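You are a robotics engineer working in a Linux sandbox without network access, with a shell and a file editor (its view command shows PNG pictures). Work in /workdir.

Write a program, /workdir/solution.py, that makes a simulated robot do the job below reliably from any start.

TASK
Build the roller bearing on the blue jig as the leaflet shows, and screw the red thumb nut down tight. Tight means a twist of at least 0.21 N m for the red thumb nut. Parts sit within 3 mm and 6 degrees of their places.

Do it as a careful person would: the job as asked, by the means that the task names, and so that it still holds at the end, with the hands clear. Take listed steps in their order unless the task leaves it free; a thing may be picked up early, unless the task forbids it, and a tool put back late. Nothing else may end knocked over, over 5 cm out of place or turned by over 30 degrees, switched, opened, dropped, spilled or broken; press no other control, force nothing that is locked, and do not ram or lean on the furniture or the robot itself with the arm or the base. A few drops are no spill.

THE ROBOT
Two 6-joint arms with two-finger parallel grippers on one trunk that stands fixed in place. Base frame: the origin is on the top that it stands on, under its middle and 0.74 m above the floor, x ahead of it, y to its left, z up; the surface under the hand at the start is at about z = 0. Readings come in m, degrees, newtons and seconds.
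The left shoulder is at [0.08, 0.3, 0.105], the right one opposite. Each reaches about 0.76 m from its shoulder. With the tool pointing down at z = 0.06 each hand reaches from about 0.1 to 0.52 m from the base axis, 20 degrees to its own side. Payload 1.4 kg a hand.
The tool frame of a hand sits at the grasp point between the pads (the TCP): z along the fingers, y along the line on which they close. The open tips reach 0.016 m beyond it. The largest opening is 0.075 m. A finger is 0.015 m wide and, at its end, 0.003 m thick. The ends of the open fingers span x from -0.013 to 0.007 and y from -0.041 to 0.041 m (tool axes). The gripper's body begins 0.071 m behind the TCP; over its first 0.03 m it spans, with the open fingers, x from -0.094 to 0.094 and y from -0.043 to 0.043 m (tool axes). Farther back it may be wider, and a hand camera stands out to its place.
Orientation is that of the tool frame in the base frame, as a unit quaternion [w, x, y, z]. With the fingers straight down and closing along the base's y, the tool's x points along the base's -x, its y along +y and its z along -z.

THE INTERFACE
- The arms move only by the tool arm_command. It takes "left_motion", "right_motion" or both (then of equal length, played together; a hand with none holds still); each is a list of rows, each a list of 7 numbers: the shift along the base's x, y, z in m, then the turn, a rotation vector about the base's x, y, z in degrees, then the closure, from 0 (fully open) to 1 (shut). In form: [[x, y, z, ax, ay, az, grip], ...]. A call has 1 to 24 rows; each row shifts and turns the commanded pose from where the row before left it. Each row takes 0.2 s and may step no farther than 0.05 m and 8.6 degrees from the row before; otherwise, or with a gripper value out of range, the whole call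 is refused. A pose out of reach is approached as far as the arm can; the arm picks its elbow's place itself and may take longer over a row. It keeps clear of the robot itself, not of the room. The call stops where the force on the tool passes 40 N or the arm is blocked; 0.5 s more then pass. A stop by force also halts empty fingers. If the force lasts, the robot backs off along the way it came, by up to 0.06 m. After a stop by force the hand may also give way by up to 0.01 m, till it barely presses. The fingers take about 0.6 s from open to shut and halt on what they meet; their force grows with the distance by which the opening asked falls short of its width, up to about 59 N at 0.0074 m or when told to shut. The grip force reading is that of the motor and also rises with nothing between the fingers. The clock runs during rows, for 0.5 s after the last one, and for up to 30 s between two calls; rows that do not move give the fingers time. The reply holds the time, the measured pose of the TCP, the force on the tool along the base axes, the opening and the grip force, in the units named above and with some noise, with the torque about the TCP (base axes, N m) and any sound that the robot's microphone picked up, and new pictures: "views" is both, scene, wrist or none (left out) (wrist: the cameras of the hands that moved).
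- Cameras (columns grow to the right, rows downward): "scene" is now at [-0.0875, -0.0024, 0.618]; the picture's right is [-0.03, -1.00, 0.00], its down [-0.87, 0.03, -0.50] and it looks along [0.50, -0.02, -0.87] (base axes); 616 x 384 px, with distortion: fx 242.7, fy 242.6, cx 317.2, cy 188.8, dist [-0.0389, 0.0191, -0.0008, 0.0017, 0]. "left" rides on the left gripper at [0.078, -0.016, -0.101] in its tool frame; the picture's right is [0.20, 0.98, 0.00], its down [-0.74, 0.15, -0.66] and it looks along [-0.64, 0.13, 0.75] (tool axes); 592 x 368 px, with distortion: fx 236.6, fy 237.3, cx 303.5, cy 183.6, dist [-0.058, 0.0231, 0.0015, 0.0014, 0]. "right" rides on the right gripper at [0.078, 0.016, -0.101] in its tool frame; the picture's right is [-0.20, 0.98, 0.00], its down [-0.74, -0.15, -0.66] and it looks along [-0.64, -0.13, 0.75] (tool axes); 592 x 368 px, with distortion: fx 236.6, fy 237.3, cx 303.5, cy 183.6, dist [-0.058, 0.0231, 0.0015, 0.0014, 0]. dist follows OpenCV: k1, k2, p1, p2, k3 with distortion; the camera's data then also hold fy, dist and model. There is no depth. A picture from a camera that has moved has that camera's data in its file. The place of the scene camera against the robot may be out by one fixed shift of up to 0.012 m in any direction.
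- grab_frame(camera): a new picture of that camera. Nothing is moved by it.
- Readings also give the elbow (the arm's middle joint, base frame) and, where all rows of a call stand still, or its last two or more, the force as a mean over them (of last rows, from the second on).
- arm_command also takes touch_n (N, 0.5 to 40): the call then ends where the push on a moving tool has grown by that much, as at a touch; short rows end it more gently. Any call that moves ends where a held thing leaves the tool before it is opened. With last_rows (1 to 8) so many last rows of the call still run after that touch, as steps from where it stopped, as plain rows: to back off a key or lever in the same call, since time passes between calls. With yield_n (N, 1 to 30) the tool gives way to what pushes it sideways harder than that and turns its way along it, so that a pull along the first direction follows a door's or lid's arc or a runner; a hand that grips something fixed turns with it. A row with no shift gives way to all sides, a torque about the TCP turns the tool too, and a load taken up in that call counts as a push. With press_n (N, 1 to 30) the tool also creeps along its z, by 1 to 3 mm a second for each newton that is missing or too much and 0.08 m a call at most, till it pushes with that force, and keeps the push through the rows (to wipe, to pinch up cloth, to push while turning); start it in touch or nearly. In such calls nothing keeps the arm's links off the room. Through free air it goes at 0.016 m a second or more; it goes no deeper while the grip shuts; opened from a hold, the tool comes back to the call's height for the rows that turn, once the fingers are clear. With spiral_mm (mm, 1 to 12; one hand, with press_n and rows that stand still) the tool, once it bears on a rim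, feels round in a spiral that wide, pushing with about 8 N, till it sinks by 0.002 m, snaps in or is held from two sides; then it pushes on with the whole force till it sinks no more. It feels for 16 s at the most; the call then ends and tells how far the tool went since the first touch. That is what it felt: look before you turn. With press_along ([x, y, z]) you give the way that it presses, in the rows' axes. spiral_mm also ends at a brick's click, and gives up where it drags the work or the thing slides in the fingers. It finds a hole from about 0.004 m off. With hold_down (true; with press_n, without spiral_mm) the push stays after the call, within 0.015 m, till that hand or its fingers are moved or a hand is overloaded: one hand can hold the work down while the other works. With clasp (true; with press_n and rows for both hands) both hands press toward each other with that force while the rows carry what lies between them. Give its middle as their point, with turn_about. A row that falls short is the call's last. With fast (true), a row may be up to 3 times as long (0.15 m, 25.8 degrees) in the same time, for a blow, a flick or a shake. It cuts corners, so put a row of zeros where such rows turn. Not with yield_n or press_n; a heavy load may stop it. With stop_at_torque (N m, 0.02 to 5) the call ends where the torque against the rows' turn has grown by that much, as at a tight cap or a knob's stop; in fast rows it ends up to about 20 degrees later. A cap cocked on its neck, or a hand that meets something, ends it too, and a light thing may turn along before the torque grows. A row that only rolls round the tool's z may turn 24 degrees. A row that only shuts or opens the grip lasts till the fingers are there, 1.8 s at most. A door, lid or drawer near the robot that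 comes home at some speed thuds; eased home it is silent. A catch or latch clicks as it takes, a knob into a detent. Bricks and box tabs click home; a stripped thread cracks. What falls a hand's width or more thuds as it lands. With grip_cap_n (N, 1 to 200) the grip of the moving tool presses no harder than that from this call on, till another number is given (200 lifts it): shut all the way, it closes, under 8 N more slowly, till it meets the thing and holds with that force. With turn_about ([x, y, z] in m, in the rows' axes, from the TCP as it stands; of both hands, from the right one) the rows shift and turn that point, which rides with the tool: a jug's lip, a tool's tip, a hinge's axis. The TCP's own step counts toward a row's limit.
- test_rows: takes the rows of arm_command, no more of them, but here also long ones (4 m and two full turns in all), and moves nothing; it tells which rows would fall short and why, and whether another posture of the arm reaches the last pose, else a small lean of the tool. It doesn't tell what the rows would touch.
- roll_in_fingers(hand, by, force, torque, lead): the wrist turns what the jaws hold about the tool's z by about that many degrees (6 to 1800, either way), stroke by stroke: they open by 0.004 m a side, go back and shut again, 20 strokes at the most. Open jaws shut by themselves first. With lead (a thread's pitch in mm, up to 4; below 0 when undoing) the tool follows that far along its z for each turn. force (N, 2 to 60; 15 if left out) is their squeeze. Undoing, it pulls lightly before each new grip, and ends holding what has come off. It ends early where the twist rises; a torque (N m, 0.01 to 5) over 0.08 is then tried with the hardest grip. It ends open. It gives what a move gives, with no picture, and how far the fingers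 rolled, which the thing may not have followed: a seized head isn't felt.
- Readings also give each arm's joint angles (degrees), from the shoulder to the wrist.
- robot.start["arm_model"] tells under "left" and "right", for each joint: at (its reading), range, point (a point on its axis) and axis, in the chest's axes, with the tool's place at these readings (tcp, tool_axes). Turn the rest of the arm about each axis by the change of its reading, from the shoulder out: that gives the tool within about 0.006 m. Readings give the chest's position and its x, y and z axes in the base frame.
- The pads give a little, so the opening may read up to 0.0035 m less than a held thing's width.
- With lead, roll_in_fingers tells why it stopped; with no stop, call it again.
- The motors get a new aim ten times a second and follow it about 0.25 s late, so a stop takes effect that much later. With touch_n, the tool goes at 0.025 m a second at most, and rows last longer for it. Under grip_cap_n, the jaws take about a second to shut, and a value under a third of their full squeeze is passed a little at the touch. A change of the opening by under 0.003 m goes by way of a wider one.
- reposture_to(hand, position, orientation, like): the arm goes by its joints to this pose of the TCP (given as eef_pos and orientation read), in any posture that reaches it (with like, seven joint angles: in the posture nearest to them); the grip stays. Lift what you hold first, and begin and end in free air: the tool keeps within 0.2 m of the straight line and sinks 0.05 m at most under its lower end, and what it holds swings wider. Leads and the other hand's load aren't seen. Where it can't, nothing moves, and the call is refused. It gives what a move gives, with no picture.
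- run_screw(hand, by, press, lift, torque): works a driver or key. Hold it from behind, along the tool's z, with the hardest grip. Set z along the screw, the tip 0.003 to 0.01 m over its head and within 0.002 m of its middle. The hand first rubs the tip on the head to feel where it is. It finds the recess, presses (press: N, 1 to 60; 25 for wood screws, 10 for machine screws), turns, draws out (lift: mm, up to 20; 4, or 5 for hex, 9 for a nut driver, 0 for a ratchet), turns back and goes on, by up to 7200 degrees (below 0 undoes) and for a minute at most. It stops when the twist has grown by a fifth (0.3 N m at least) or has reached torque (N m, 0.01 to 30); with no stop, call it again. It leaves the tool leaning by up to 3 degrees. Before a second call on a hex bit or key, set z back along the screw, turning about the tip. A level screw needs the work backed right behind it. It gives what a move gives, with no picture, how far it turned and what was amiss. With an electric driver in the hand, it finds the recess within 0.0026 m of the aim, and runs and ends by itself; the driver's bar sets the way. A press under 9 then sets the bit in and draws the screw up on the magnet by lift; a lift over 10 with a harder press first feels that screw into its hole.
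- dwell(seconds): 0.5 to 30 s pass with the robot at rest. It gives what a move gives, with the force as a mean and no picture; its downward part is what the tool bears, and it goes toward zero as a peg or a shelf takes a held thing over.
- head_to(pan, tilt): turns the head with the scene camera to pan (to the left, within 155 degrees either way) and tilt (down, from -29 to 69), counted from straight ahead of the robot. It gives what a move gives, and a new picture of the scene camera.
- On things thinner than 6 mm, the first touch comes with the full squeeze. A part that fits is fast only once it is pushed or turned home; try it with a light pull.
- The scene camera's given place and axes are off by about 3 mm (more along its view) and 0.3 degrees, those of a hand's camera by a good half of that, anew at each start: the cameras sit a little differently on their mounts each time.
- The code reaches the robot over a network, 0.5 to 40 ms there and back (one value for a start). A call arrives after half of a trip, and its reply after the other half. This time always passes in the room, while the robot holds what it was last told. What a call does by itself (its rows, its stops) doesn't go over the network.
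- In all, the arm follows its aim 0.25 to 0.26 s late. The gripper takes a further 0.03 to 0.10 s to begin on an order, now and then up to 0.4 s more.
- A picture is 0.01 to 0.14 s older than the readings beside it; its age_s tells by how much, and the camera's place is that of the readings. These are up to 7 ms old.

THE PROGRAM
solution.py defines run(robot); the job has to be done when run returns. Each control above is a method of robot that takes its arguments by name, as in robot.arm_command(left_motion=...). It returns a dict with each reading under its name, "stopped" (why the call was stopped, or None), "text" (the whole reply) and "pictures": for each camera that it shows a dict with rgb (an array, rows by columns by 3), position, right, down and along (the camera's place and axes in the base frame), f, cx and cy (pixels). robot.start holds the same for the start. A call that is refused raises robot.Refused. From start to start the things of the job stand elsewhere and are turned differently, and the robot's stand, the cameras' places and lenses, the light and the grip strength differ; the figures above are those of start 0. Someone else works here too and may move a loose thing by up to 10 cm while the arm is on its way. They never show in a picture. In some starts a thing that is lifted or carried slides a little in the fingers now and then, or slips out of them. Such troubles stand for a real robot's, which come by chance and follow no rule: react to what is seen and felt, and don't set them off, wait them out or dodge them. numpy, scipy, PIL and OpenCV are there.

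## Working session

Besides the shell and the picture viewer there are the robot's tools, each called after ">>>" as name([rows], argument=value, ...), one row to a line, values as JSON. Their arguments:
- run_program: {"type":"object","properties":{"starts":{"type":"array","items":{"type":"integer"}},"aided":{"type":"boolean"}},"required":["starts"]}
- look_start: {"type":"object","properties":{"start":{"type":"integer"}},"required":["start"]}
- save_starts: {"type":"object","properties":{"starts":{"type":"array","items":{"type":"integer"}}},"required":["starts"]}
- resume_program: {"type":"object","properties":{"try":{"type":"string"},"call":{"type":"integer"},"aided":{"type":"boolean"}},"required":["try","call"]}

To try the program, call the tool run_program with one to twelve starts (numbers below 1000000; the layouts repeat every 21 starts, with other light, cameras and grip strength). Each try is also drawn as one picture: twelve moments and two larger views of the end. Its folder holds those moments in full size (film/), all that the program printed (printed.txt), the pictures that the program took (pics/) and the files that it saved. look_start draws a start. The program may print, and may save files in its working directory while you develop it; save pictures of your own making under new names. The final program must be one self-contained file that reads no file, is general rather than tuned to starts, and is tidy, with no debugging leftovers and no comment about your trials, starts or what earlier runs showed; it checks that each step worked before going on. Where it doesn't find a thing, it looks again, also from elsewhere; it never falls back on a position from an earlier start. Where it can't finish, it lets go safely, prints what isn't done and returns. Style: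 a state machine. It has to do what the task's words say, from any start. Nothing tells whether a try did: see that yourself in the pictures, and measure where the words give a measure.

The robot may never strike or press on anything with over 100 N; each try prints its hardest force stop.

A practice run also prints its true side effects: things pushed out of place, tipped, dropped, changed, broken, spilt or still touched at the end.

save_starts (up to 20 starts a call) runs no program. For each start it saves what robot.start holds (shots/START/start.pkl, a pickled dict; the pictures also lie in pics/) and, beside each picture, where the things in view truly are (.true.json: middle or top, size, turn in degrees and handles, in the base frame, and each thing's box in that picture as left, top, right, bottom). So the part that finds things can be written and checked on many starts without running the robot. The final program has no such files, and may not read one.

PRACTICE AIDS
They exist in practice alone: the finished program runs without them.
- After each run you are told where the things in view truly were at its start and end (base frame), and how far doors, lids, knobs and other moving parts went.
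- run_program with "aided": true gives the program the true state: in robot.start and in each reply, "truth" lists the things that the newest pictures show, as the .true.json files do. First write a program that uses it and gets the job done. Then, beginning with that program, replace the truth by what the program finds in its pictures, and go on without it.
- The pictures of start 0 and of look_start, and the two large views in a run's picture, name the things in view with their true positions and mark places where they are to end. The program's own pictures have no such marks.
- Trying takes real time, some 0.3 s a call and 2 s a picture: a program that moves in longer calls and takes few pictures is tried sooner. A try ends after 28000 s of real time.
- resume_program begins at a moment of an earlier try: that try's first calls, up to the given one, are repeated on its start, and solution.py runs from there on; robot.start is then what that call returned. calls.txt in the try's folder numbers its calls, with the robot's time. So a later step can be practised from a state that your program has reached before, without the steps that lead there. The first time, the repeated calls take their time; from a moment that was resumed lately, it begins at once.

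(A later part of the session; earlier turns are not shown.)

```bash
cd /workdir; cat src/j_parts.py src/k_hand.py src/l_bench.py
```

```text
# --------------------------------------------------------------------------
# The loose parts
# --------------------------------------------------------------------------


@dataclass(eq=False)
class Kind:
    """A kind of part.  Lengths are given in mm."""

    name: str
    shape: object   # its outline, see fit_outline
    cue: object     # its colour against the bench
    mass: float
    size: tuple     # radius and height
    face: tuple     # bore, radius and height of the flat ring by which it is spotted
    beside: tuple   # radii between which the bench shows around that ring
    pinch: tuple    # where the fingertips hold it: ahead of its axis, beside it, above its foot
    widths: tuple   # the opening on the way to it, the least and the most when it is held
    levels: tuple   # its foot above the jig's plate: where it enters, is let go, and is seated
    turn: float = 0.0   # after what turn it looks the same; 0 if it is round
    close: object = None   # its outline from close by, if that differs

    def __post_init__(self):
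        for name in ("size", "face", "beside", "pinch", "widths", "levels"):
            setattr(self, name, np.array(getattr(self, name)) * MM)
        self.close = self.close or self.shape
        self.radius, self.height = self.size
        self.core = self.radius if self.face[0] else 7.5 * MM
        self.tube = (max(self.face[0] - 1 * MM, 0.0), self.radius, 0.0, self.height)
        self.entry, self.release, self.seat = self.levels + PLATE_TOP


INNER = Kind("inner ring", inner_ring_shape, STEEL, 0.29, (32.5, 31), (23, 28.5, 31), (35, 42),
             (0, 0, 11.5), (75, 53, 60), (44.5, 0, 0))
CAGE = Kind("cage", cage_shape, BRASS, 0.15, (41.5, 27), (32, 43, 12), (54, 62),
            (27.4, 0, 9), (75, 57, 67), (5, 0, 0), POCKET_STEP)
ROLLER = Kind("roller", roller_shape, STEEL, 0.035, (7.5, 25), (0, 6, 25), (11, 17),
              (0, 0, 15.5), (32, 10, 16), (28, 17.5, 5), close=held_roller_shape)
OUTER = Kind("outer ring", outer_ring_shape, STEEL, 0.47, (50, 36), (45, 49.5, 36), (53, 59),
             (0, 47.2, 20), (26, 1.5, 8), (30, 12, 0))
ANGLE = Kind("angle ring", angle_ring_shape, STEEL, 0.14, (32.5, 14), (23, 30, 12), (36, 43),
             (0, 0, 6.8), (75, 50, 66), (44.5, 31, 31))
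DISC = Kind("clamp disc", disc_shape, BLACK, 0.17, (27, 10), (6, 23, 8), (32, 38),
            (0, 0, 2.2), (72, 48, 55), (69, 45, 45))
NUT = Kind("thumb nut", nut_shape, RED, 0.03, (15, 16), (5, 14, 12), (24, 30),
           (0, 0, 3.5), (50, 26, 34), (69, 60, 55), close=close_nut_shape)
FALLEN = Kind("fallen roller", fallen_roller_shape, BRIGHT, 0.035, (14, 15), (0, 7, 13), (17, 23),
              (0, 0, 2), (32, 10, 16), (0, 0, 0), np.pi)
KINDS = (OUTER, CAGE, INNER, ANGLE, DISC, NUT, ROLLER)
ROLLERS = (ROLLER, FALLEN)


class Part:
    """A part as it was last seen; pose is that of the middle of its foot."""

    def __init__(self, kind, pose, merit=1.0):
        self.kind, self.pose, self.merit, self.brought = kind, pose, merit, False


def spot(view, kind, middle, half, level):
    """The places on a level, best first, where the colours in a view suggest a kind of part."""
    plan = Plan(view, level + kind.face[2], middle, half)
    shade = plan.rgb @ kind.cue
    inside, beside = plan.ring(*kind.face[:2]), plan.ring(*kind.beside)
    shares = [plan.total(1, kernel) for kernel in (inside, beside)]
    score = (plan.mean(shade, inside, 0.01) - plan.mean(shade, beside, 0.01)) * (np.minimum(*shares) > 0.4)
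    if not level:
        score *= ramp(plan.mean(plan.bench(), beside, 0.01), 0.15, 0.45)
    return [place + UP * level for place, _ in plan.peaks(score, 0.04, max(kind.radius / 2, 0.012), 40)]


def fit_part(view, kind, place, search=4 * MM):
    """The best fit of a part that stands near place."""
    pose = Pose(place)
    if kind.turn:
        shifts = grid_shifts(search + 2 * MM, 1.5 * MM)
        pose = max((Pose(place, rot_z(turn)) for turn in np.arange(0, kind.turn, 5 * DEG)),
                   key=lambda p: match_scores(view, kind.shape(p.to_local(view.pose.p)).moved(p), shifts).max())
    depth = 1.5 * MM if kind.radius > 0.02 else 0.1 * MM
    spread = np.array([8 * MM, 8 * MM, depth, 0.005, 0.005, 0.1 if kind.turn else 1e-4])
    return fit_outline(view, kind.shape, pose, spread, search, reaches=(2.5, 2, 2), slack=1.1 * MM)


def identify(view, kind, place, search=4 * MM, expected=False):
    """The part of a kind that a view shows near place, or None."""
    fit = fit_part(view, kind, place, search)
    least = 0.85 if kind in ROLLERS else 0.72
    if expected and 0.6 < fit.support <= least and (kind is not ROLLER or identify(view, FALLEN, place, 12 * MM) is None):
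        least = 0.6
    if fit.support > least and fit.count >= (24 if kind is FALLEN else 14):
        return Part(kind, upright(fit.pose, place[2]), fit.support * min(1, fit.count / 24) * (0.9 if place[2] else 1))
    return None


def find_parts(view, kinds, middle, half, ground, level=0.0):
    """The parts of these kinds that a view shows on a level around middle.

    ground(place) gives the level on which a part can stand there, or None.
    """
    found = []
    for kind in kinds:
        places = [place for place in spot(view, kind, middle, half, level) if ground(place) == level]
        if kind in ROLLERS:
            places = [place for place in places if all(flat_distance(place, big.pose.p) > big.kind.radius + 0.012
                                                       for big in found if big.kind not in ROLLERS)]
        found += filter(None, (identify(view, kind, place) for place in places[:{ROLLER: 20, FALLEN: 8}.get(kind, 3)]))
    return distinct(found)


def distinct(parts):
    """Of parts that would stand in the same place, the one that was seen best."""
    kept = []
    for part in sorted(parts, key=lambda p: (p.kind in ROLLERS, -p.merit)):
        if all(flat_distance(part.pose.p, other.pose.p) > part.kind.core + other.kind.core for other in kept):
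            kept.append(part)
    return kept


# --------------------------------------------------------------------------
# A hand with its camera and what it holds
# --------------------------------------------------------------------------

PAD = np.array([0.0, 0.0, 11 * MM])
MOUNT_DOUBT = np.array([1.7 * MM] * 3 + [0.17 * DEG] * 3)
WRIST_RESERVE = 1.2 * DEG
SWUNG = [1, 3, 4]


def grip_pose(pinch, pitch):
    """The pose of the tool whose fingertips are at pinch."""
    R = tool_axes(0.0, pitch)
    lowest = ((finger_blocks(0.0)[0] - PAD) @ R.T)[:, 2].min()
    return Pose(pinch - UP * lowest - R @ PAD, R)


def part_points(kind):
    return np.vstack([circle_edge(r, z, STEEL, 12).points for r, z in
                      ((kind.radius, 0), (kind.radius / 2, 0), (kind.radius, kind.height))])


class Hand:
    """An arm, its camera and the part in its fingers.

    bias moves the calibrated pose of the tool to where the last picture put it;
    held is the pose of the part in the tool's frame.
    """

    def __init__(self, robot, name):
        self.name, self.arm = name, Arm(robot, name)
        self.told_mount = forward(name, self.arm.q).inv() @ View(robot.start["pictures"][name]).told
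        self.eye = Eye(name, self.told_mount)
        self.bias, self.mounts, self.bench_colour = Pose(), [], BENCH_GREEN
        self.part = self.held = self.width = None

    @property
    def tool(self):
        return self.bias @ self.eye.tool(*self.arm.state)

    @property
    def part_pose(self):
        return self.tool @ self.held

    @property
    def tip_level(self):
        return self.tool.to_world(np.vstack(finger_blocks(self.arm.opening)))[:, 2].min()

    def grips(self, kind):
        """Whether the fingers stand as they do on a part of this kind."""
        return kind.widths[1] < self.arm.opening < kind.widths[2]

    def hold(self, part, held):
        self.part, self.held = part, held
        self.arm.load = (part.kind.mass, held.to_world(UP * part.kind.height / 2)) if part else NO_LOAD

    def points(self, opening=None):
        points = hand_points(self.arm.opening if opening is None else opening)
        return np.vstack([points, self.held.to_world(part_points(self.part.kind))]) if self.part else points

    def view(self):
        """The picture that came with the last move."""
        view = View(self.arm.reply["pictures"][self.name], self.eye.camera(self.arm.state))
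        colour = view.bench_colour()
        self.bench_colour = self.bench_colour if colour is None else colour
        hide_hand(view, self.eye.tool(*self.arm.state), self.arm.opening)
        return view.balance(self.bench_colour)

    def check_mount(self):
        """Measure the camera's seat on the hand by the open fingers in its picture."""
        view, fingers = self.view(), finger_shape(self.arm.opening)
        view.pose, view.hidden = self.told_mount, view.hidden * 0
        fit = fit_outline(view, lambda eye: fingers, Pose(), MOUNT_DOUBT, pivot=view.pose.p, reaches=(6, 4, 2.5, 1.5, 1.5))
        if fit.support > 0.85:
            self.mounts.append(self.told_mount.twist_to(fit.pose.inv() @ self.told_mount))
            self.eye.first_mount = self.told_mount.nudged(np.median(self.mounts, axis=0))

    def measure_held(self, view, pose, doubt):
        """Fit the part in the fingers; doubt is along and about the tool's axes, in mm and degrees."""
        tool = self.tool
        spread = np.kron(np.eye(2), tool.R) * doubt * np.repeat([MM, DEG], 3)
        return fit_outline(view, self.part.kind.close, pose, spread, pivot=tool.to_world(PAD))

    def posture(self, tool, exact=True):
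        """The posture that puts the tool at a pose; None if the arm cannot take it."""
        if exact:
            q = self.eye.posture(self.bias.inv() @ tool, 0, self.arm.load)
        else:
            q = inverse(self.name, tool)
            q = None if q is None else q - self.eye.x[:6]
        return q if joint_room(q) > (0 if exact else WRIST_RESERVE) else None

    def raised(self, tool, height, exact=True):
        """The posture with the tool so much higher, leaning outward if the wrist needs that."""
        pad = Pose(tool.to_world(PAD))
        across = unit(np.cross(pad.p - arm_base(self.name), UP))
        for lean in np.arange(0, 0.01 + abs(height) * 0.3 / MM, 1.5) * DEG:
            for sign in (1, -1):
                q = self.posture(pad.nudged(np.r_[UP * height, across * lean * sign]) @ pad.inv() @ tool, exact)
                if joint_room(q) > min(WRIST_RESERVE, height * 0.1 * DEG / MM):
                    return q
        return None

    def shaft(self, tool, heights, pace=GENTLE):
        """Legs along the vertical through a pose of the tool, by way of these heights above it."""
        heights = [h for a, b in zip(heights, heights[1:]) for h in np.linspace(a, b, 2 + int(abs(b - a) / 0.019))[1:]]
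        legs = [(self.raised(tool, height), pace) for height in heights]
        if any(q is None for q, _ in legs):
            raise Setback(f"the {self.name} arm cannot go straight up or down there")
        return legs

    def lift(self, height):
        """Legs that lift the tool: straight up if the arm can, else by the shoulder alone."""
        try:
            return self.shaft(self.tool, [0.0, max(height, 1 * MM)])
        except Setback:
            links = self.arm.links
            return [(links + np.eye(6)[1] * height / joint_twists(self.name, links, self.tool.p)[2, 1], GENTLE)]

    def swung(self, point, goal):
        """Turns of shoulder and wrist that bring a point that rides on the tool to goal."""
        links, turn = self.arm.links, np.zeros(6)
        start = self.eye.tool(links, 0, self.arm.load)
        local = self.tool.to_local(point)
        for _ in range(3):
            now = self.eye.tool(links + turn, 0, self.arm.load).to_world(local)
            slope = joint_twists(self.name, links + turn, now)[:3, SWUNG]
            turn[SWUNG] += np.linalg.solve(slope, goal - point - (now - start.to_world(local)))
        return turn

    def trim(self, point, goal, tolerances):
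        """Bring a point to goal by shoulder, wrist pitch and wrist yaw, each within its tolerance in m.

        Returns how far the wrist had to move it.
        """
        turn, limits = self.swung(point, goal), np.full(6, np.inf)
        levers = np.linalg.norm(joint_twists(self.name, self.arm.q, point)[:3, SWUNG], axis=0)
        limits[SWUNG] = tolerances / levers
        if joint_room(self.arm.links + turn) < -1 * DEG or np.abs(turn[3:]).max() > 4 * DEG:
            raise Setback(f"the {self.name} hand is too far off its place")
        self.arm.trim(self.arm.links + turn, limits)
        return np.linalg.norm((turn[SWUNG] * levers)[1:])


# --------------------------------------------------------------------------
# What is known of the bench
# --------------------------------------------------------------------------

ROUGH_SIGHT = np.array([0.02] * 3 + [0.06] * 3)
FINE_SIGHT = np.array([3 * MM] * 3 + [1 * DEG] * 3)
NEARBY = 0.12
BEARING = (0.0, 46 * MM, PLATE_TOP, 46 * MM)
POCKET_ORDER = (0, 6, 3, 9, 1, 7, 4, 10, 2, 8, 5, 11)
STEPS = (INNER, CAGE) + (ROLLER,) * POCKETS + (OUTER, ANGLE, DISC, NUT)


class Bench:
    """The jig, the tray, the leaflet, the loose parts and those that are built in.

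    The poses of the built parts are given in the jig's frame.
    """

    def __init__(self, jig, tray, leaflet, eyes):
        self.marks = [Mark(jig, jig_shape)] + ([Mark(tray, tray_shape)] if tray else [])
        self.leaflet, self.head = leaflet, HeadEye()
        self.calibration = Calibration(eyes + [self.head] + self.marks)
        self.loose, self.built = [], []

    @property
    def jig(self):
        return self.marks[0].pose

    @property
    def next_kind(self):
        return STEPS[len(self.built)] if len(self.built) < len(STEPS) else None

    def seat(self, kind):
        """Where the next part of a kind belongs, in the jig's frame."""
        place = self.built[:2][-1].pose.p if kind in (CAGE, OUTER) else np.zeros(3)
        if kind is ROLLER:
            place = self.built[1].pose.to_world(heading(POCKET_ORDER[len(self.built) - 2] * POCKET_STEP) * (PITCH_RADIUS + 0.5 * MM))
        return np.array([place[0], place[1], kind.seat])

    def standing(self):
        """Every part with its pose in the base frame."""
        return [(part, part.pose) for part in self.loose] + [(part, self.jig @ part.pose) for part in self.built]

    def covers(self, without=None):
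        return [(pose, part.kind.tube) for part, pose in self.standing() if part is not without]

    def ground(self, place):
        """The level on which a loose part would stand at a place; None where none can."""
        ahead, aside, _ = self.leaflet.to_local(place)
        on_robot = any((np.abs(place - arm_base(hand))[:2] < [0.045, 0.107]).all() for hand in SIDE)
        if (on_robot or np.linalg.norm(place) < TRUNK_FOOT or flat_distance(place, self.jig.p) < CAGE.radius + 4 * MM
                or (ahead > 0 and abs(aside) < LEAFLET_HALF * (1 + 4 * ahead))):
            return None
        inside = max((half - np.abs(mark.pose.to_local(place)[:2])).min() for mark, half in zip(self.marks, (PLATE_HALF, TRAY_HALF)))
        return PLATE_TOP if inside > 0 else 0.0 if inside < -4 * MM else None

    def space(self, fine=False, without=None, floor=-0.01):
        """The obstacles: all the parts if fine, else a level above them."""
        space = Space(floor if fine else CLUTTER_TOP)
        space.add_leaflet(self.leaflet, 0.01)
        if fine:
            for mark, half in zip(self.marks, (PLATE_HALF, TRAY_HALF)):
                space.add_slab(mark.pose, half, PLATE_TOP)
            for tube in (POST, STUD):
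                space.add_column(self.jig.p, tube[1], tube[3])
            for part in self.loose:
                if part is not without:
                    space.add_column(part.pose.p, part.kind.radius, part.pose.p[2] + part.kind.height)
        else:
            space.add_column(self.jig.p, OUTER.radius, OUTER.seat + OUTER.height)
            space.add_column(self.jig.p, INNER.radius, DISC.seat + DISC.height)
            space.add_column(self.jig.p, NUT.radius, STUD[3])
        return space

    def sight(self, eye, state, view, covers=(), rough=False):
        """Check a camera against the jig and the tray, and set the view's pose right."""
        covers, on_jig = self.covers() + list(covers), None
        for mark in self.marks[::-1]:
            near = [cover for cover in covers if flat_distance(cover[0].p, mark.pose.p) < 0.2]
            fit = (fit_outline(view, mark.shape, mark.pose, ROUGH_SIGHT, 0.035, covers=near, reaches=(8, 5, 3, 2, 1.5, 1.5)) if rough
                   else fit_outline(view, mark.shape, mark.pose, FINE_SIGHT, covers=near, reaches=(4, 2, 1.5, 1.5)))
            if fit.support > 0.8 and fit.count > (50 if rough else 30):
                on_jig = self.calibration.add(eye, state, mark, view, fit)
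        view.pose = on_jig or eye.camera(state)

    def in_plain_sight(self, view, part):
        rim = circle_edge(part.kind.radius, part.kind.height, STEEL, 12).points + part.pose.p
        return view.shows(view.project(rim), 4).all() and not any(
            behind(pose.to_local(rim), pose.to_local(view.pose.p), tube).any() for pose, tube in self.covers(part))

    def refresh(self, view, middle, half=NEARBY):
        """Bring the loose parts around middle up to date with a view; returns the known ones in it."""
        seen = []
        for part in [part for part in self.loose if flat_distance(part.pose.p, middle) < half]:
            again = identify(view, part.kind, part.pose.p, 10 * MM, expected=True)
            if again:
                part.pose = again.pose
                seen.append(part)
            elif self.in_plain_sight(view, part):
                self.loose.remove(part)

        def ground(place):
            taken = any(flat_distance(place, part.pose.p) < part.kind.radius + 8 * MM for part in self.loose)
            hidden = behind((place + UP * 0.02 - self.jig.p)[None], view.pose.p - self.jig.p, BEARING)[0]
            return None if taken or hidden else self.ground(place)

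        kinds = self.wanted() + [FALLEN] * (ROLLER in self.wanted())
        self.add(find_parts(view, kinds, middle, (half, half), ground))
        self.add(find_parts(view, [kind for kind in kinds if kind.radius < 0.02], middle, (half, half), ground, PLATE_TOP))
        return seen

    def forget(self, part):
        self.loose = [other for other in self.loose if other is not part]

    def watch_built(self, view, covers):
        """Follow the small shifts on the jig of what the next part has to fit: the inner ring, then the cage."""
        if 0 < len(self.built) <= 2 + POCKETS:
            part = self.built[:2][-1]
            shape = partial(filled_cage_shape, POCKET_ORDER[:len(self.built) - 2]) if part.kind is CAGE else part.kind.shape
            covers = covers + [(self.jig, POST), (self.jig, STUD)] + [(self.jig @ self.built[0].pose, INNER.tube)] * (part.kind is CAGE)
            spread = np.array([1 * MM, 1 * MM, 0.1 * MM, 1e-3, 1e-3, 2 * DEG if part.kind.turn else 1e-4])
            fit = fit_outline(view, shape, self.jig @ part.pose, spread, covers=covers, reaches=(4, 2.5, 1.5, 1.5))
            if fit.support > 0.5 and fit.count > 25:
                part.pose = upright(self.jig.inv() @ fit.pose, part.pose.p[2])

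    def seated(self, view, kind):
        """The pose on the jig of the next part, if a view shows it in its place."""
        pose = self.jig @ Pose(self.seat(kind))
        spread = np.array([1 * MM, 1 * MM, 0.2 * MM, 1e-3, 1e-3, 3 * DEG if kind.turn else 1e-4])
        covers = [(self.jig, tube) for tube in (POST, STUD) if tube[3] > kind.seat + kind.height]
        shape = kind.shape if kind is ROLLER else kind.close
        fit = fit_outline(view, shape, pose, spread, covers=covers, reaches=(4, 2.5, 1.5, 1.5), slack=0.7 * MM)
        if fit.support > 0.6 and fit.count >= 12 and flat_distance(fit.pose.p, pose.p) < 1.8 * MM:
            return upright(self.jig.inv() @ fit.pose, kind.seat)
        return None

    def wanted(self):
        return [kind for kind in KINDS if kind in STEPS[len(self.built):]]

    def add(self, parts):
        """Take in newly seen parts; there is but one of each kind, except for the rollers."""
        for part in parts:
            rivals = [other for other in self.loose if other.kind is part.kind and part.kind not in ROLLERS]
            if all(part.merit > min(other.merit, 0.9) for other in rivals):
                self.loose = [other for other in self.loose if other not in rivals] + [part]
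        self.loose = distinct(self.loose)
```

```bash
cd /workdir; cat src/m_plan.py src/h_arm.py src/g_space.py
```

```text
# --------------------------------------------------------------------------
# Choosing hands, grips and places
# --------------------------------------------------------------------------

CARRY_LEVEL = CLUTTER_TOP + 0.015
OVER_STUD = STUD[3] + 0.012
YAWS = np.arange(0, 360, 15) * DEG
PITCHES = np.array([0, 5, -5, 10, -10, 15, -15, 22, -22, 30, -30, 40, 50]) * DEG
PITCH_COST, DETOUR_COST = 1 / (8 * DEG), 2.0
LET_GO = 6 * MM
STRETCHED = -33 * DEG
STROKE_STEP = 8 * DEG


def park_posture(name):
    swing = SIDE[name] * 100 * DEG
    return inverse(name, Pose(arm_base(name) * [1, 1, 0] + heading(swing) * 0.28 + UP * 0.15, tool_axes(swing, 10 * DEG)))


@dataclass(eq=False)
class Stand:
    """Where a hand takes or leaves a part: the part's pose, and the posture high above."""

    pose: Pose
    above: np.ndarray
    cost: float


@dataclass(eq=False)
class Move:
    """A part's way: direct to the jig, or else to a better place on the bench."""

    hand: Hand
    part: Part
    grip: Pose
    pick: Stand
    cost: float
    direct: bool = True


def cheapest(options):
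    return min(filter(None, options), key=lambda option: option.cost, default=None)


def best_stand(hand, space, poses, grip, opening, rise, least, dislike=lambda pose: 0.0):
    """Of the poses of a part held by grip, the one that the hand serves best; None if none."""
    options, points = [], hand_points(opening)
    for pose in poses:
        q = hand.posture(pose @ grip, exact=False)
        if q is not None:
            cramped, stretched = max(0.0, 1 - joint_room(q) / (6 * DEG)), max(0.0, STRETCHED - q[2]) / (8 * DEG)
            options.append((0.1 * q[5] ** 2 + 0.3 * cramped + stretched + dislike(pose), pose, q))
    best = None
    for cost, pose, q in sorted(options, key=lambda option: option[0]):
        if best and cost > best.cost:
            break
        tool = pose @ grip
        gap = space.gap(tool.to_world(points) + UP * np.array([0, 0.012, 0.03])[:, None, None]).min()
        cost += 2 * max(0.0, 1 - gap / (2.5 * least))
        if gap > least and (best is None or cost < best.cost):
            above = hand.raised(tool, rise, exact=False)
            if above is not None and space.room(hand.name, [q, above], points[points[:, 2] < -0.06]) > 0.01:
                best = Stand(pose, above, cost)
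    return best


def yaws_of(kind, yaw):
    return yaw + np.arange(0, 2 * np.pi - 0.01, kind.turn) if kind.turn else YAWS


def grips_of(kind):
    """(cost, grip) of the ways to hold a part.  A fallen roller is taken aslant, to be stood up."""
    if kind is FALLEN:
        return [(cost, grip_pose(kind.pinch, pitch * DEG)) for cost, pitch in ((0, -35), (0, 40), (2, -29), (2, 33))]
    return [(abs(pitch) * PITCH_COST, grip_pose(kind.pinch * [1, side, 1], pitch))
            for pitch in PITCHES for side in ((1, -1) if kind.pinch[1] else (1,))]


def resting_poses(kind, grip, place):
    """The poses in which a part may be left at a place; a fallen roller then all but stands."""
    leans = [Pose()]
    if kind is FALLEN:
        turns = np.sign(grip.R[0, 2]) * np.array([80, 73]) * DEG
        leans = [Pose(UP * (ROLLER.height / 2 * abs(np.sin(a)) + ROLLER.radius * np.cos(a)), rot_y(a)) @ Pose(-UP * ROLLER.radius)
                 for a in turns]
    return [Pose(place, rot_z(yaw)) @ lean for lean in leans for yaw in YAWS]


class Planner:
    """Works out how the parts get from the bench to the jig."""

    def __init__(self, bench, hands):
        self.bench, self.hands = bench, hands

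    @property
    def builder(self):
        return min(self.hands, key=lambda hand: flat_distance(arm_base(hand.name), self.bench.jig.p))

    def other(self, hand):
        return next(other for other in self.hands if other is not hand)

    def space(self, hand, fine=False, without=None):
        """The obstacles for a hand; it works among the parts only while the other is parked."""
        space, other = self.bench.space(fine, without), self.other(hand)
        space.add_arm(other.name, park_posture(other.name) if fine else other.arm.q)
        return space

    def taking(self, hand, part, pose, grip, near=None):
        """The stand for taking a part that is at pose, turned about like near if that is given."""
        yaws = yaws_of(part.kind, pose.yaw)
        yaws = yaws if near is None else [min(yaws, key=lambda yaw: abs(wrap(yaw - near.yaw)))]
        return best_stand(hand, self.space(hand, True, part), [Pose(pose.p, rot_z(yaw)) for yaw in yaws], grip,
                          part.kind.widths[0], CARRY_LEVEL, 3 * MM if near is None else 1.5 * MM)

    def stroke(self, hand, grip):
        """The longest run of yaws, clockwise, through which a hand can turn the nut with a grip."""
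        space, points, jig = self.space(hand, True), hand_points(NUT.widths[0]), self.bench.jig.p
        out, runs = jig - arm_base(hand.name), [[]]
        for yaw in np.arctan2(out[1], out[0]) + np.arange(16, -17, -1) * STROKE_STEP:
            postures = [hand.posture(Pose(jig + UP * level, rot_z(yaw)) @ grip, exact=False) for level in (NUT.seat, NUT.release)]
            if all(q is not None and q[2] > 1.5 * STRETCHED for q in postures) and space.room(hand.name, postures[:1], points) > 8 * MM:
                runs[-1].append(yaw)
            else:
                runs.append([])
        return max(runs, key=len)

    def entering(self, hand, kind, grip):
        """The stand for building a part in; its pose is the one at which the part enters."""
        jig = self.bench.jig
        place = jig.to_world(self.bench.seat(kind) * [1, 1, 0] + UP * kind.entry)
        out = unit((place - jig.p) * [1, 1, 0]) * (kind is ROLLER)
        yaws, cost = yaws_of(kind, jig.yaw), 0.0
        if kind is NUT:
            stroke = self.stroke(hand, grip)
            yaws, cost = stroke[:len(stroke) // 2], 30 / (len(stroke) + 1)
        return best_stand(hand, self.space(hand, True), [Pose(place, rot_z(yaw)) for yaw in yaws], grip,
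                          kind.widths[2] + LET_GO, OVER_STUD - kind.entry, 1.5 * MM,
                          lambda pose: cost + 0.4 * (out @ out - pose.R[:, 0] @ out))

    def touching(self, hand, point):
        """The stand, with its grip, at which the shut fingertips touch a point on the jig."""
        space, poses = self.space(hand, True), [Pose(point, rot_z(yaw)) for yaw in YAWS]
        for pitch in PITCHES:
            grip = grip_pose(np.zeros(3), pitch)
            stand = best_stand(hand, space, poses, grip, 0.0, max(OVER_STUD - point[2], 0.015), 1.5 * MM)
            if stand:
                return stand, grip
        raise Setback(f"the {hand.name} fingertips cannot get at the work")

    def entries(self, kind):
        """(cost, hand, grip) of the ways to build a part in, cheapest first."""
        found = []
        for hand in self.hands:
            for cost, grip in grips_of(kind):
                stand = self.entering(hand, kind, grip)
                found += [(cost + stand.cost, hand, grip)] if stand else []
        return sorted(found, key=lambda entry: entry[0])

    def direct(self, entries, parts, limit, pose=None):
        """The cheapest move, under limit, of one of the parts straight to the jig."""
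        best = None
        for cost, hand, grip in entries:
            for part in parts:
                pick = cost < limit and self.taking(hand, part, pose or part.pose, grip)
                if pick and cost + pick.cost < limit:
                    best = Move(hand, part, grip, pick, cost + pick.cost)
                    limit = best.cost - 0.1
        return best

    def free_room(self, part, places):
        """How much room is left around a part that stands at each of the places."""
        space = self.bench.space(True, part, floor=-1.0)
        for name in SIDE:
            space.add_column(arm_base(name), 0.12, 0.1)
        space.add_leaflet(self.bench.leaflet, 0.07)
        return space.gap(places * [1, 1, 0] + UP * 4 * MM) - part.kind.radius

    def leaving(self, hand, part, grip):
        """The stand at which a hand leaves a part on the bench, where the builder gets it with ease."""
        places = block(np.arange(0.12, 0.56, 0.015), np.arange(-0.6, 0.6, 0.015), [0.0])
        room = self.free_room(part, places)
        reach, own, way = (np.hypot(*(places - p)[:, :2].T) for p in (arm_base(self.builder.name), arm_base(hand.name), part.pose.p))
        costs = np.maximum(0, 1 - room / 0.04) * 2 + ((reach - 0.3) / 0.17) ** 4 + way
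        order = [k for k in np.argsort(costs) if room[k] > 0.02 and 0.18 < reach[k] < 0.48 and own[k] < 0.7]
        space, failed = self.space(hand, True, part), []
        for k in order:
            if all(flat_distance(places[k], place) > 0.025 for place in failed):
                stand = best_stand(hand, space, resting_poses(part.kind, grip, places[k]), grip,
                                   part.kind.widths[2] + LET_GO, CARRY_LEVEL, 3 * MM)
                if stand:
                    return Stand(stand.pose, stand.above, stand.cost + costs[k] - way[k])
                failed.append(places[k])
        return None

    def relay(self, part, hands):
        """The cheapest move of a part to a place from which it goes to the jig with ease."""
        best = None
        for hand in hands:
            for cost, grip in grips_of(part.kind):
                pick = (best is None or cost / 4 < best.cost) and self.taking(hand, part, part.pose, grip)
                stand = pick and self.leaving(hand, part, grip)
                if stand:
                    best = cheapest([best, Move(hand, part, grip, pick, cost / 4 + pick.cost + stand.cost, False)])
        return best

    def next_move(self, busy, shunned):
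        """The next move; the hand that is busy brings over what it can before it makes way.

        Parts at the shunned places are left alone.
        """
        kind = self.bench.next_kind
        loose = [part for part in self.bench.loose if all(flat_distance(part.pose.p, place) > 0.01 for place in shunned)]
        parts = [part for part in loose if part.kind is kind]
        entries = self.entries(kind)
        if not entries:
            return None
        limit = entries[0][0] + DETOUR_COST
        mine = self.direct([entry for entry in entries if entry[1] is busy], parts, limit)
        if mine:
            return mine
        stranded = [part for part in parts if not part.brought and not self.direct(entries, [part], limit)]
        if busy is not self.builder:
            for part in stranded:
                move = self.relay(part, [busy])
                if move and (move.cost < 2 or len(stranded) == len(parts)):
                    return move
        stranded += [part for part in loose if part.kind is FALLEN and kind is ROLLER]
        return (self.direct(entries, parts, limit) or next(filter(None, (self.relay(part, self.hands) for part in stranded)), None)
                or self.direct(entries, parts, np.inf))

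    def sighting_postures(self, hand, count):
        """Postures from which the hand's camera sees the marks, chosen to tell most about the arm."""
        space, points, options = self.space(hand), hand_points(FULL_OPENING), []
        for mark in self.bench.marks:
            out = unit((mark.pose.p - arm_base(hand.name)) * [1, 1, 0])
            for yaw, lean, tilt, distance in np.array(np.meshgrid((-90, -45, 0, 45, 90), (0, 25), (-12, 12), (0.2, 0.29))).reshape(4, -1).T:
                R = rot_vec((np.cross(out, UP) * lean + out * tilt) * DEG) @ tool_axes(np.arctan2(out[1], out[0]) + yaw * DEG)
                q = inverse(hand.name, Pose(mark.pose.p - R @ hand.eye.mount.to_world(UP * distance), R))
                if joint_room(q) > 3 * DEG and space.room(hand.name, [q], points) > 0.025:
                    slope = hand.eye.slopes((q, np.zeros(6), NO_LOAD), mark.pose.p)[0] * Eye.DOUBT
                    options.append((q, slope / np.repeat([2 * MM * distance / 0.2, 0.5 * DEG], 3)[:, None]))
        known, chosen = np.eye(len(Eye.DOUBT)), []
        while options and len(chosen) < count:
            q, slope = options.pop(np.argmax([np.linalg.slogdet(known + s.T @ s)[1] for _, s in options]))
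            known += slope.T @ slope
            chosen.append(q)
        return sorted(chosen, key=lambda q: q[5])

    def scanning_postures(self, hand):
        """Postures from which the hand's camera looks over all of the bench within its reach."""
        space, points, postures = self.space(hand), hand_points(FULL_OPENING), []
        for turn, swing in enumerate(SIDE[hand.name] * np.arange(-120, 91, 35) * DEG):
            for reach, pitch in ((0.22, 5), (0.42, 15))[::(-1) ** turn]:
                place = arm_base(hand.name) * [1, 1, 0] + heading(swing) * reach + UP * 0.12
                q = inverse(hand.name, Pose(place, tool_axes(swing, pitch * DEG)))
                if joint_room(q) > 3 * DEG and space.room(hand.name, [q], points) > 0.025:
                    postures.append(q)
        return postures


# --------------------------------------------------------------------------
# Moving an arm
# --------------------------------------------------------------------------

FULL_OPENING = 0.075
PLAY = np.array([0.17, 0.05, 0.05, 0.06, 0.12, 0.18]) * DEG
DRAG = np.array([0.33, 0.1, 0.85, 0.75, 0.75, 0.65]) * DEG
DRAG_PER_TORQUE = np.array([0, 0.12, 0, 0, 0, 0]) * DEG
STIFFNESS = np.array([80, 80, 80, 10, 10, 10])
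BRISK, GENTLE, SLOW = 0.045, 0.021, 0.005


class Setback(Exception):
    """Something did not go as planned; the job takes stock and goes on."""


class Arm:
    """One arm in terms of its motors' angles.

    Friction holds each joint short of its aim, so the aim is set ahead by a
    lead that is learnt on the way.  side tells on which side of its play each
    joint rests; goals are postures of the links, which lag by that play.
    """

    def __init__(self, robot, name):
        self.robot, self.name = robot, name
        self.reply = robot.start
        self.q = joints_of_reply(name, self.reply)
        self.aim, self.side, self.load, self.grip = None, np.zeros(6), NO_LOAD, 0.0
        self.learnt = np.zeros((2, 6))

    @property
    def opening(self):
        return self.reply[self.name + "_gripper_width"]

    @property
    def links(self):
        return self.q - PLAY * self.side

    @property
    def state(self):
        return self.q, self.side, self.load

    def note(self, reply, passed=()):
        """Take in a reply, after a move through the postures passed."""
        self.reply = reply
        for q in list(passed) + [joints_of_reply(self.name, reply)]:
            self.side = np.clip(self.side + (q - self.q) / PLAY, -1, 1)
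            self.q = q

    def lead(self, q, way):
        """How far the aim lies ahead of q for joints that go that way (1 or -1; 0 to rest)."""
        own = weight_torques(self.name, q)
        drag = DRAG + DRAG_PER_TORQUE * np.abs(own) + (self.learnt[0] - self.learnt[1]) / 2
        return way * drag + self.learnt.mean(0) - (weight_torques(self.name, q, self.load) - own) / STIFFNESS

    def learn(self, goal, way):
        miss = np.clip(goal - self.q, -0.8 * DEG, 0.8 * DEG)
        self.learnt = np.clip(self.learnt + 0.3 * miss * np.array([way > 0, way < 0]), -1.2 * DEG, 1.2 * DEG)

    def fix_aim(self):
        """Make the aim known again, after a call that ended at a place of its own choice."""
        self.aim = self.q + self.lead(self.q, 0)
        tool = forward(self.name, self.aim)
        x, y, z, w = Rotation.from_matrix(tool.R).as_quat()
        self.note(self.robot.reposture_to(hand=self.name, position=tool.p.tolist(), orientation=[w, x, y, z],
                                          like=reading_of_joints(self.name, self.aim)))

    def send(self, aims, grips=None, passed=(), look=False, **options):
        """Play a row for each aim; raises Setback if the call ends early."""
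        poses = [forward(self.name, q) for q in [self.aim] + aims]
        grips = grips or [self.grip] * len(aims)
        rows = [[*(a.twist_to(b) / np.repeat([1, DEG], 3)).tolist(), float(grip)]
                for a, b, grip in zip(poses, poses[1:], grips)]
        self.aim, self.grip = aims[-1], grips[-1]
        for first in range(0, len(rows), 24):
            if look and first + 24 >= len(rows):
                options["views"] = "wrist"
            reply = self.robot.arm_command(**{self.name + "_motion": rows[first:first + 24]}, **options)
            stop = reply["stopped"] or next((key for key in reply if "out of reach" in key), None)
            if stop:
                self.aim = None
                self.note(reply)
                raise Setback(f"the {self.name} arm stopped: {stop}")
        self.note(reply, passed)

    def rows_to(self, a, b, pace=BRISK):
        """Aims from a (left out) to b, each within the limits of a row."""
        count = 1
        while True:
            aims = [a + (b - a) * k / count for k in range(count + 1)]
            poses = [forward(self.name, q) for q in aims]
            steps = np.linalg.norm(np.reshape([p.twist_to(n) for p, n in zip(poses, poses[1:])], (-1, 2, 3)), axis=2)
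            excess = (steps / [pace, 8.4 * DEG]).max()
            if excess <= 1:
                return aims[1:]
            count = max(count + 1, int(count * excess))

    def follow(self, legs, opening=None, settle=1, look=False, open_first=False):
        """Go by straight joint moves through legs, a list of (posture, pace).

        After settle rows of rest the aim is drawn back, which stops all creep.
        """
        if self.aim is None:
            self.fix_aim()
        aims, passed, way, run = [self.aim] * (1 + open_first), [self.q], np.zeros(6), np.zeros(6)
        for links, pace in legs:
            q = passed[-1]
            step = links - q + PLAY * np.where(way, way, self.side)
            way = np.where(np.abs(step) > 0.1 * DEG, np.sign(step), way)
            goal = np.where(np.abs(step) > 0.1 * DEG, links + PLAY * way, q)
            run = np.where(run * (goal - q) > 0, run, 0) + goal - q
            start = q + self.lead(q, way)
            if pace < BRISK and np.abs(start - aims[-1]).max() > 1 * DEG:
                aims += self.rows_to(aims[-1], start)
            aims += self.rows_to(aims[-1], goal + self.lead(goal, way), pace)
            passed.append(goal)
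        if settle:
            aims += aims[-1:] * settle + [goal + self.lead(goal, 0.2 * way)]
        grips = None if opening is None else [1 - opening / FULL_OPENING] * (len(aims) - 1)
        self.send(aims[1:], grips, passed[1:-1], look)
        return goal, way * (np.abs(run) > 0.7 * DEG)

    def trim(self, links, tolerance):
        """Inch the joints toward links till each is within its tolerance; they move in jerks."""
        push, last, rest = np.zeros(6), np.zeros(6), self.q
        for _ in range(8):
            way = np.sign(links - self.links) * (np.abs(links - self.links) > tolerance)
            if not way.any():
                break
            push = np.where(way == last, push + 0.1 * DEG, -0.05 * DEG)
            goal, last = np.where(way, links + PLAY * way, np.where(np.isinf(tolerance), rest, self.q)), way
            aim = goal + self.lead(goal, way) + way * push
            self.send([aim, aim, goal + self.lead(goal, 0)])

    def set_opening(self, opening, look=False):
        self.send([self.aim], [1 - opening / FULL_OPENING], look=look)


# --------------------------------------------------------------------------
# Free space and ways through it
# --------------------------------------------------------------------------

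CLUTTER_TOP = 0.04


def hand_points(opening):
    """Points all over the hand, in the tool's frame."""
    z = np.array([16.5, 11, 6, 0, -6, -12, -20, -30, -41, -52, -62]) * MM
    x0, x1, thick = (np.interp(-z, -FINGER_SECTIONS[:, 0], FINGER_SECTIONS[:, k]) for k in (1, 2, 3))
    fingers = [np.c_[x0 + (x1 - x0) * along, s * (opening / 2 + thick * across), z]
               for along in (0, 0.33, 0.67, 1) for across in (0, 1) for s in (1, -1)]
    body = block(np.linspace(-0.094, 0.012, 5), np.linspace(-0.066, 0.066, 5), (-0.066, -0.12))
    camera = block((0.04, 0.07, 0.096), (-0.04, 0, 0.04), (-0.08, -0.135))
    return np.vstack(fingers + [body, camera])


def capsule_gap(points, a, b, radius):
    t = np.clip(((points - a) * (b - a)).sum(-1) / ((b - a) ** 2).sum(-1), 0, 1)
    return np.linalg.norm(points - a - t[..., None] * (b - a), axis=-1) - radius


class Space:
    """What an arm must not touch; each obstacle gives the points' distances from it."""

    def __init__(self, floor=0.0):
        self.obstacles = [lambda p: p[..., 2] - floor]
        self.add_capsule(*TRUNK_AXIS, TRUNK_RADIUS)
        self.add_column(np.zeros(3), TRUNK_FOOT, 0.05)

    def add_capsule(self, a, b, radius):
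        self.obstacles.append(lambda p: capsule_gap(p, a, b, radius))

    def add_column(self, place, radius, top):
        self.obstacles.append(lambda p: np.maximum(np.hypot(p[..., 0] - place[0], p[..., 1] - place[1]) - radius,
                                                   p[..., 2] - top))

    def add_slab(self, pose, half, top):
        self.obstacles.append(lambda p: np.maximum((np.abs(pose.to_local(p)[..., :2]) - half).max(-1), p[..., 2] - top))

    def add_leaflet(self, pose, margin):
        top = LEAFLET_SLANT * np.cos(LEAFLET_LEAN)
        normals = np.array([(-np.cos(LEAFLET_LEAN), 0, np.sin(LEAFLET_LEAN)), (1, 0, 0), (0, 1, 0), (0, -1, 0), (0, 0, 1)])
        sides = np.array([0, LEAFLET_DEPTH, LEAFLET_HALF, LEAFLET_HALF, top]) + margin
        self.obstacles.append(lambda p: (pose.to_local(p) @ normals.T - sides).max(-1))

    def add_arm(self, hand, q):
        tool = forward(hand, q)
        for capsule in arm_capsules(hand, q):
            self.add_capsule(*capsule)
        self.add_capsule(*tool.to_world(np.array([(-0.05, 0, -0.1), (0.05, 0, -0.1)])), 0.075)
        self.add_capsule(*tool.to_world(np.array([(-0.01, 0, -0.06), (0.0, 0, -0.01)])), 0.05)

    def gap(self, points):
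        return np.min([obstacle(points) for obstacle in self.obstacles], axis=0)

    def room(self, hand, postures, points):
        """The least gap between the obstacles and an arm with these points on its tool."""
        tools, links = zip(*((forward(hand, q), arm_capsules(hand, q)) for q in postures))
        cloud = np.array([tool.to_world(points) for tool in tools])
        a, b, radius = (np.array([[capsule[k] for capsule in arm] for arm in links]) for k in range(3))
        beads = a[:, 2:, None] + (b - a)[:, 2:, None] * np.linspace(0, 1, 4)[:, None]
        own = [capsule_gap(cloud, a[:, k, None], b[:, k, None], radius[0, k] - 9 * MM).min() for k in (0, 1)]
        return min(self.gap(cloud).min(), (self.gap(beads) - radius[:, 2:, None]).min(), *own)


def between(a, b, step):
    """Postures from a (left out) to b, no joint turning by more than step at a time."""
    count = max(1, int(np.ceil(np.abs((b - a) / step).max())))
    return [a + (b - a) * k / count for k in range(1, count + 1)]


JOINT_COST = np.array([1.0, 1.0, 0.8, 0.5, 0.5, 0.25])


def find_way(space, hand, start, goal, points, margin=0.012):
    """Postures that lead from start to goal by straight joint moves; None if there are none."""
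    margin = min(margin, space.room(hand, [start, goal], points) - 2 * MM)

    def free(a, b):
        postures = between(a, b, 3 * DEG / JOINT_COST)
        return all(space.room(hand, part, points) >= margin for part in (postures[::-4], postures))

    def length(way):
        return sum(np.linalg.norm((b - a) * JOINT_COST) for a, b in zip([start] + way, way))

    def drawn_in(swing, roll):
        for reach, height, pitch in ((0.3, 0.16, 10), (0.36, 0.2, 30), (0.24, 0.15, 0), (0.3, 0.25, 30), (0.4, 0.38, 70)):
            q = inverse(hand, Pose(arm_base(hand) * [1, 1, 0] + heading(swing) * reach + UP * height,
                                   tool_axes(swing, pitch * DEG)))
            if joint_room(q) > 0:
                yield np.r_[q[:5], roll]

    if free(start, goal):
        return [goal]
    middle = (start + goal) / 2
    ways = [[middle - np.array([0, 1, 0, 0, 0, 0]) * lift * DEG, goal] for lift in (5, 10, 20)]
    ways += [[via, goal] for q in (start, middle, goal) for via in drawn_in(q[0], q[5])]
    ways += [[a, b, goal] for a, b in zip(drawn_in(start[0], start[5]), drawn_in(goal[0], goal[5]))]
    ways += [[a, b, goal] for a, b in zip(drawn_in(start[0], 0.0), drawn_in(goal[0], 0.0))]
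    return next((way for way in sorted(ways, key=length) if all(map(free, [start] + way, way))), None)
```

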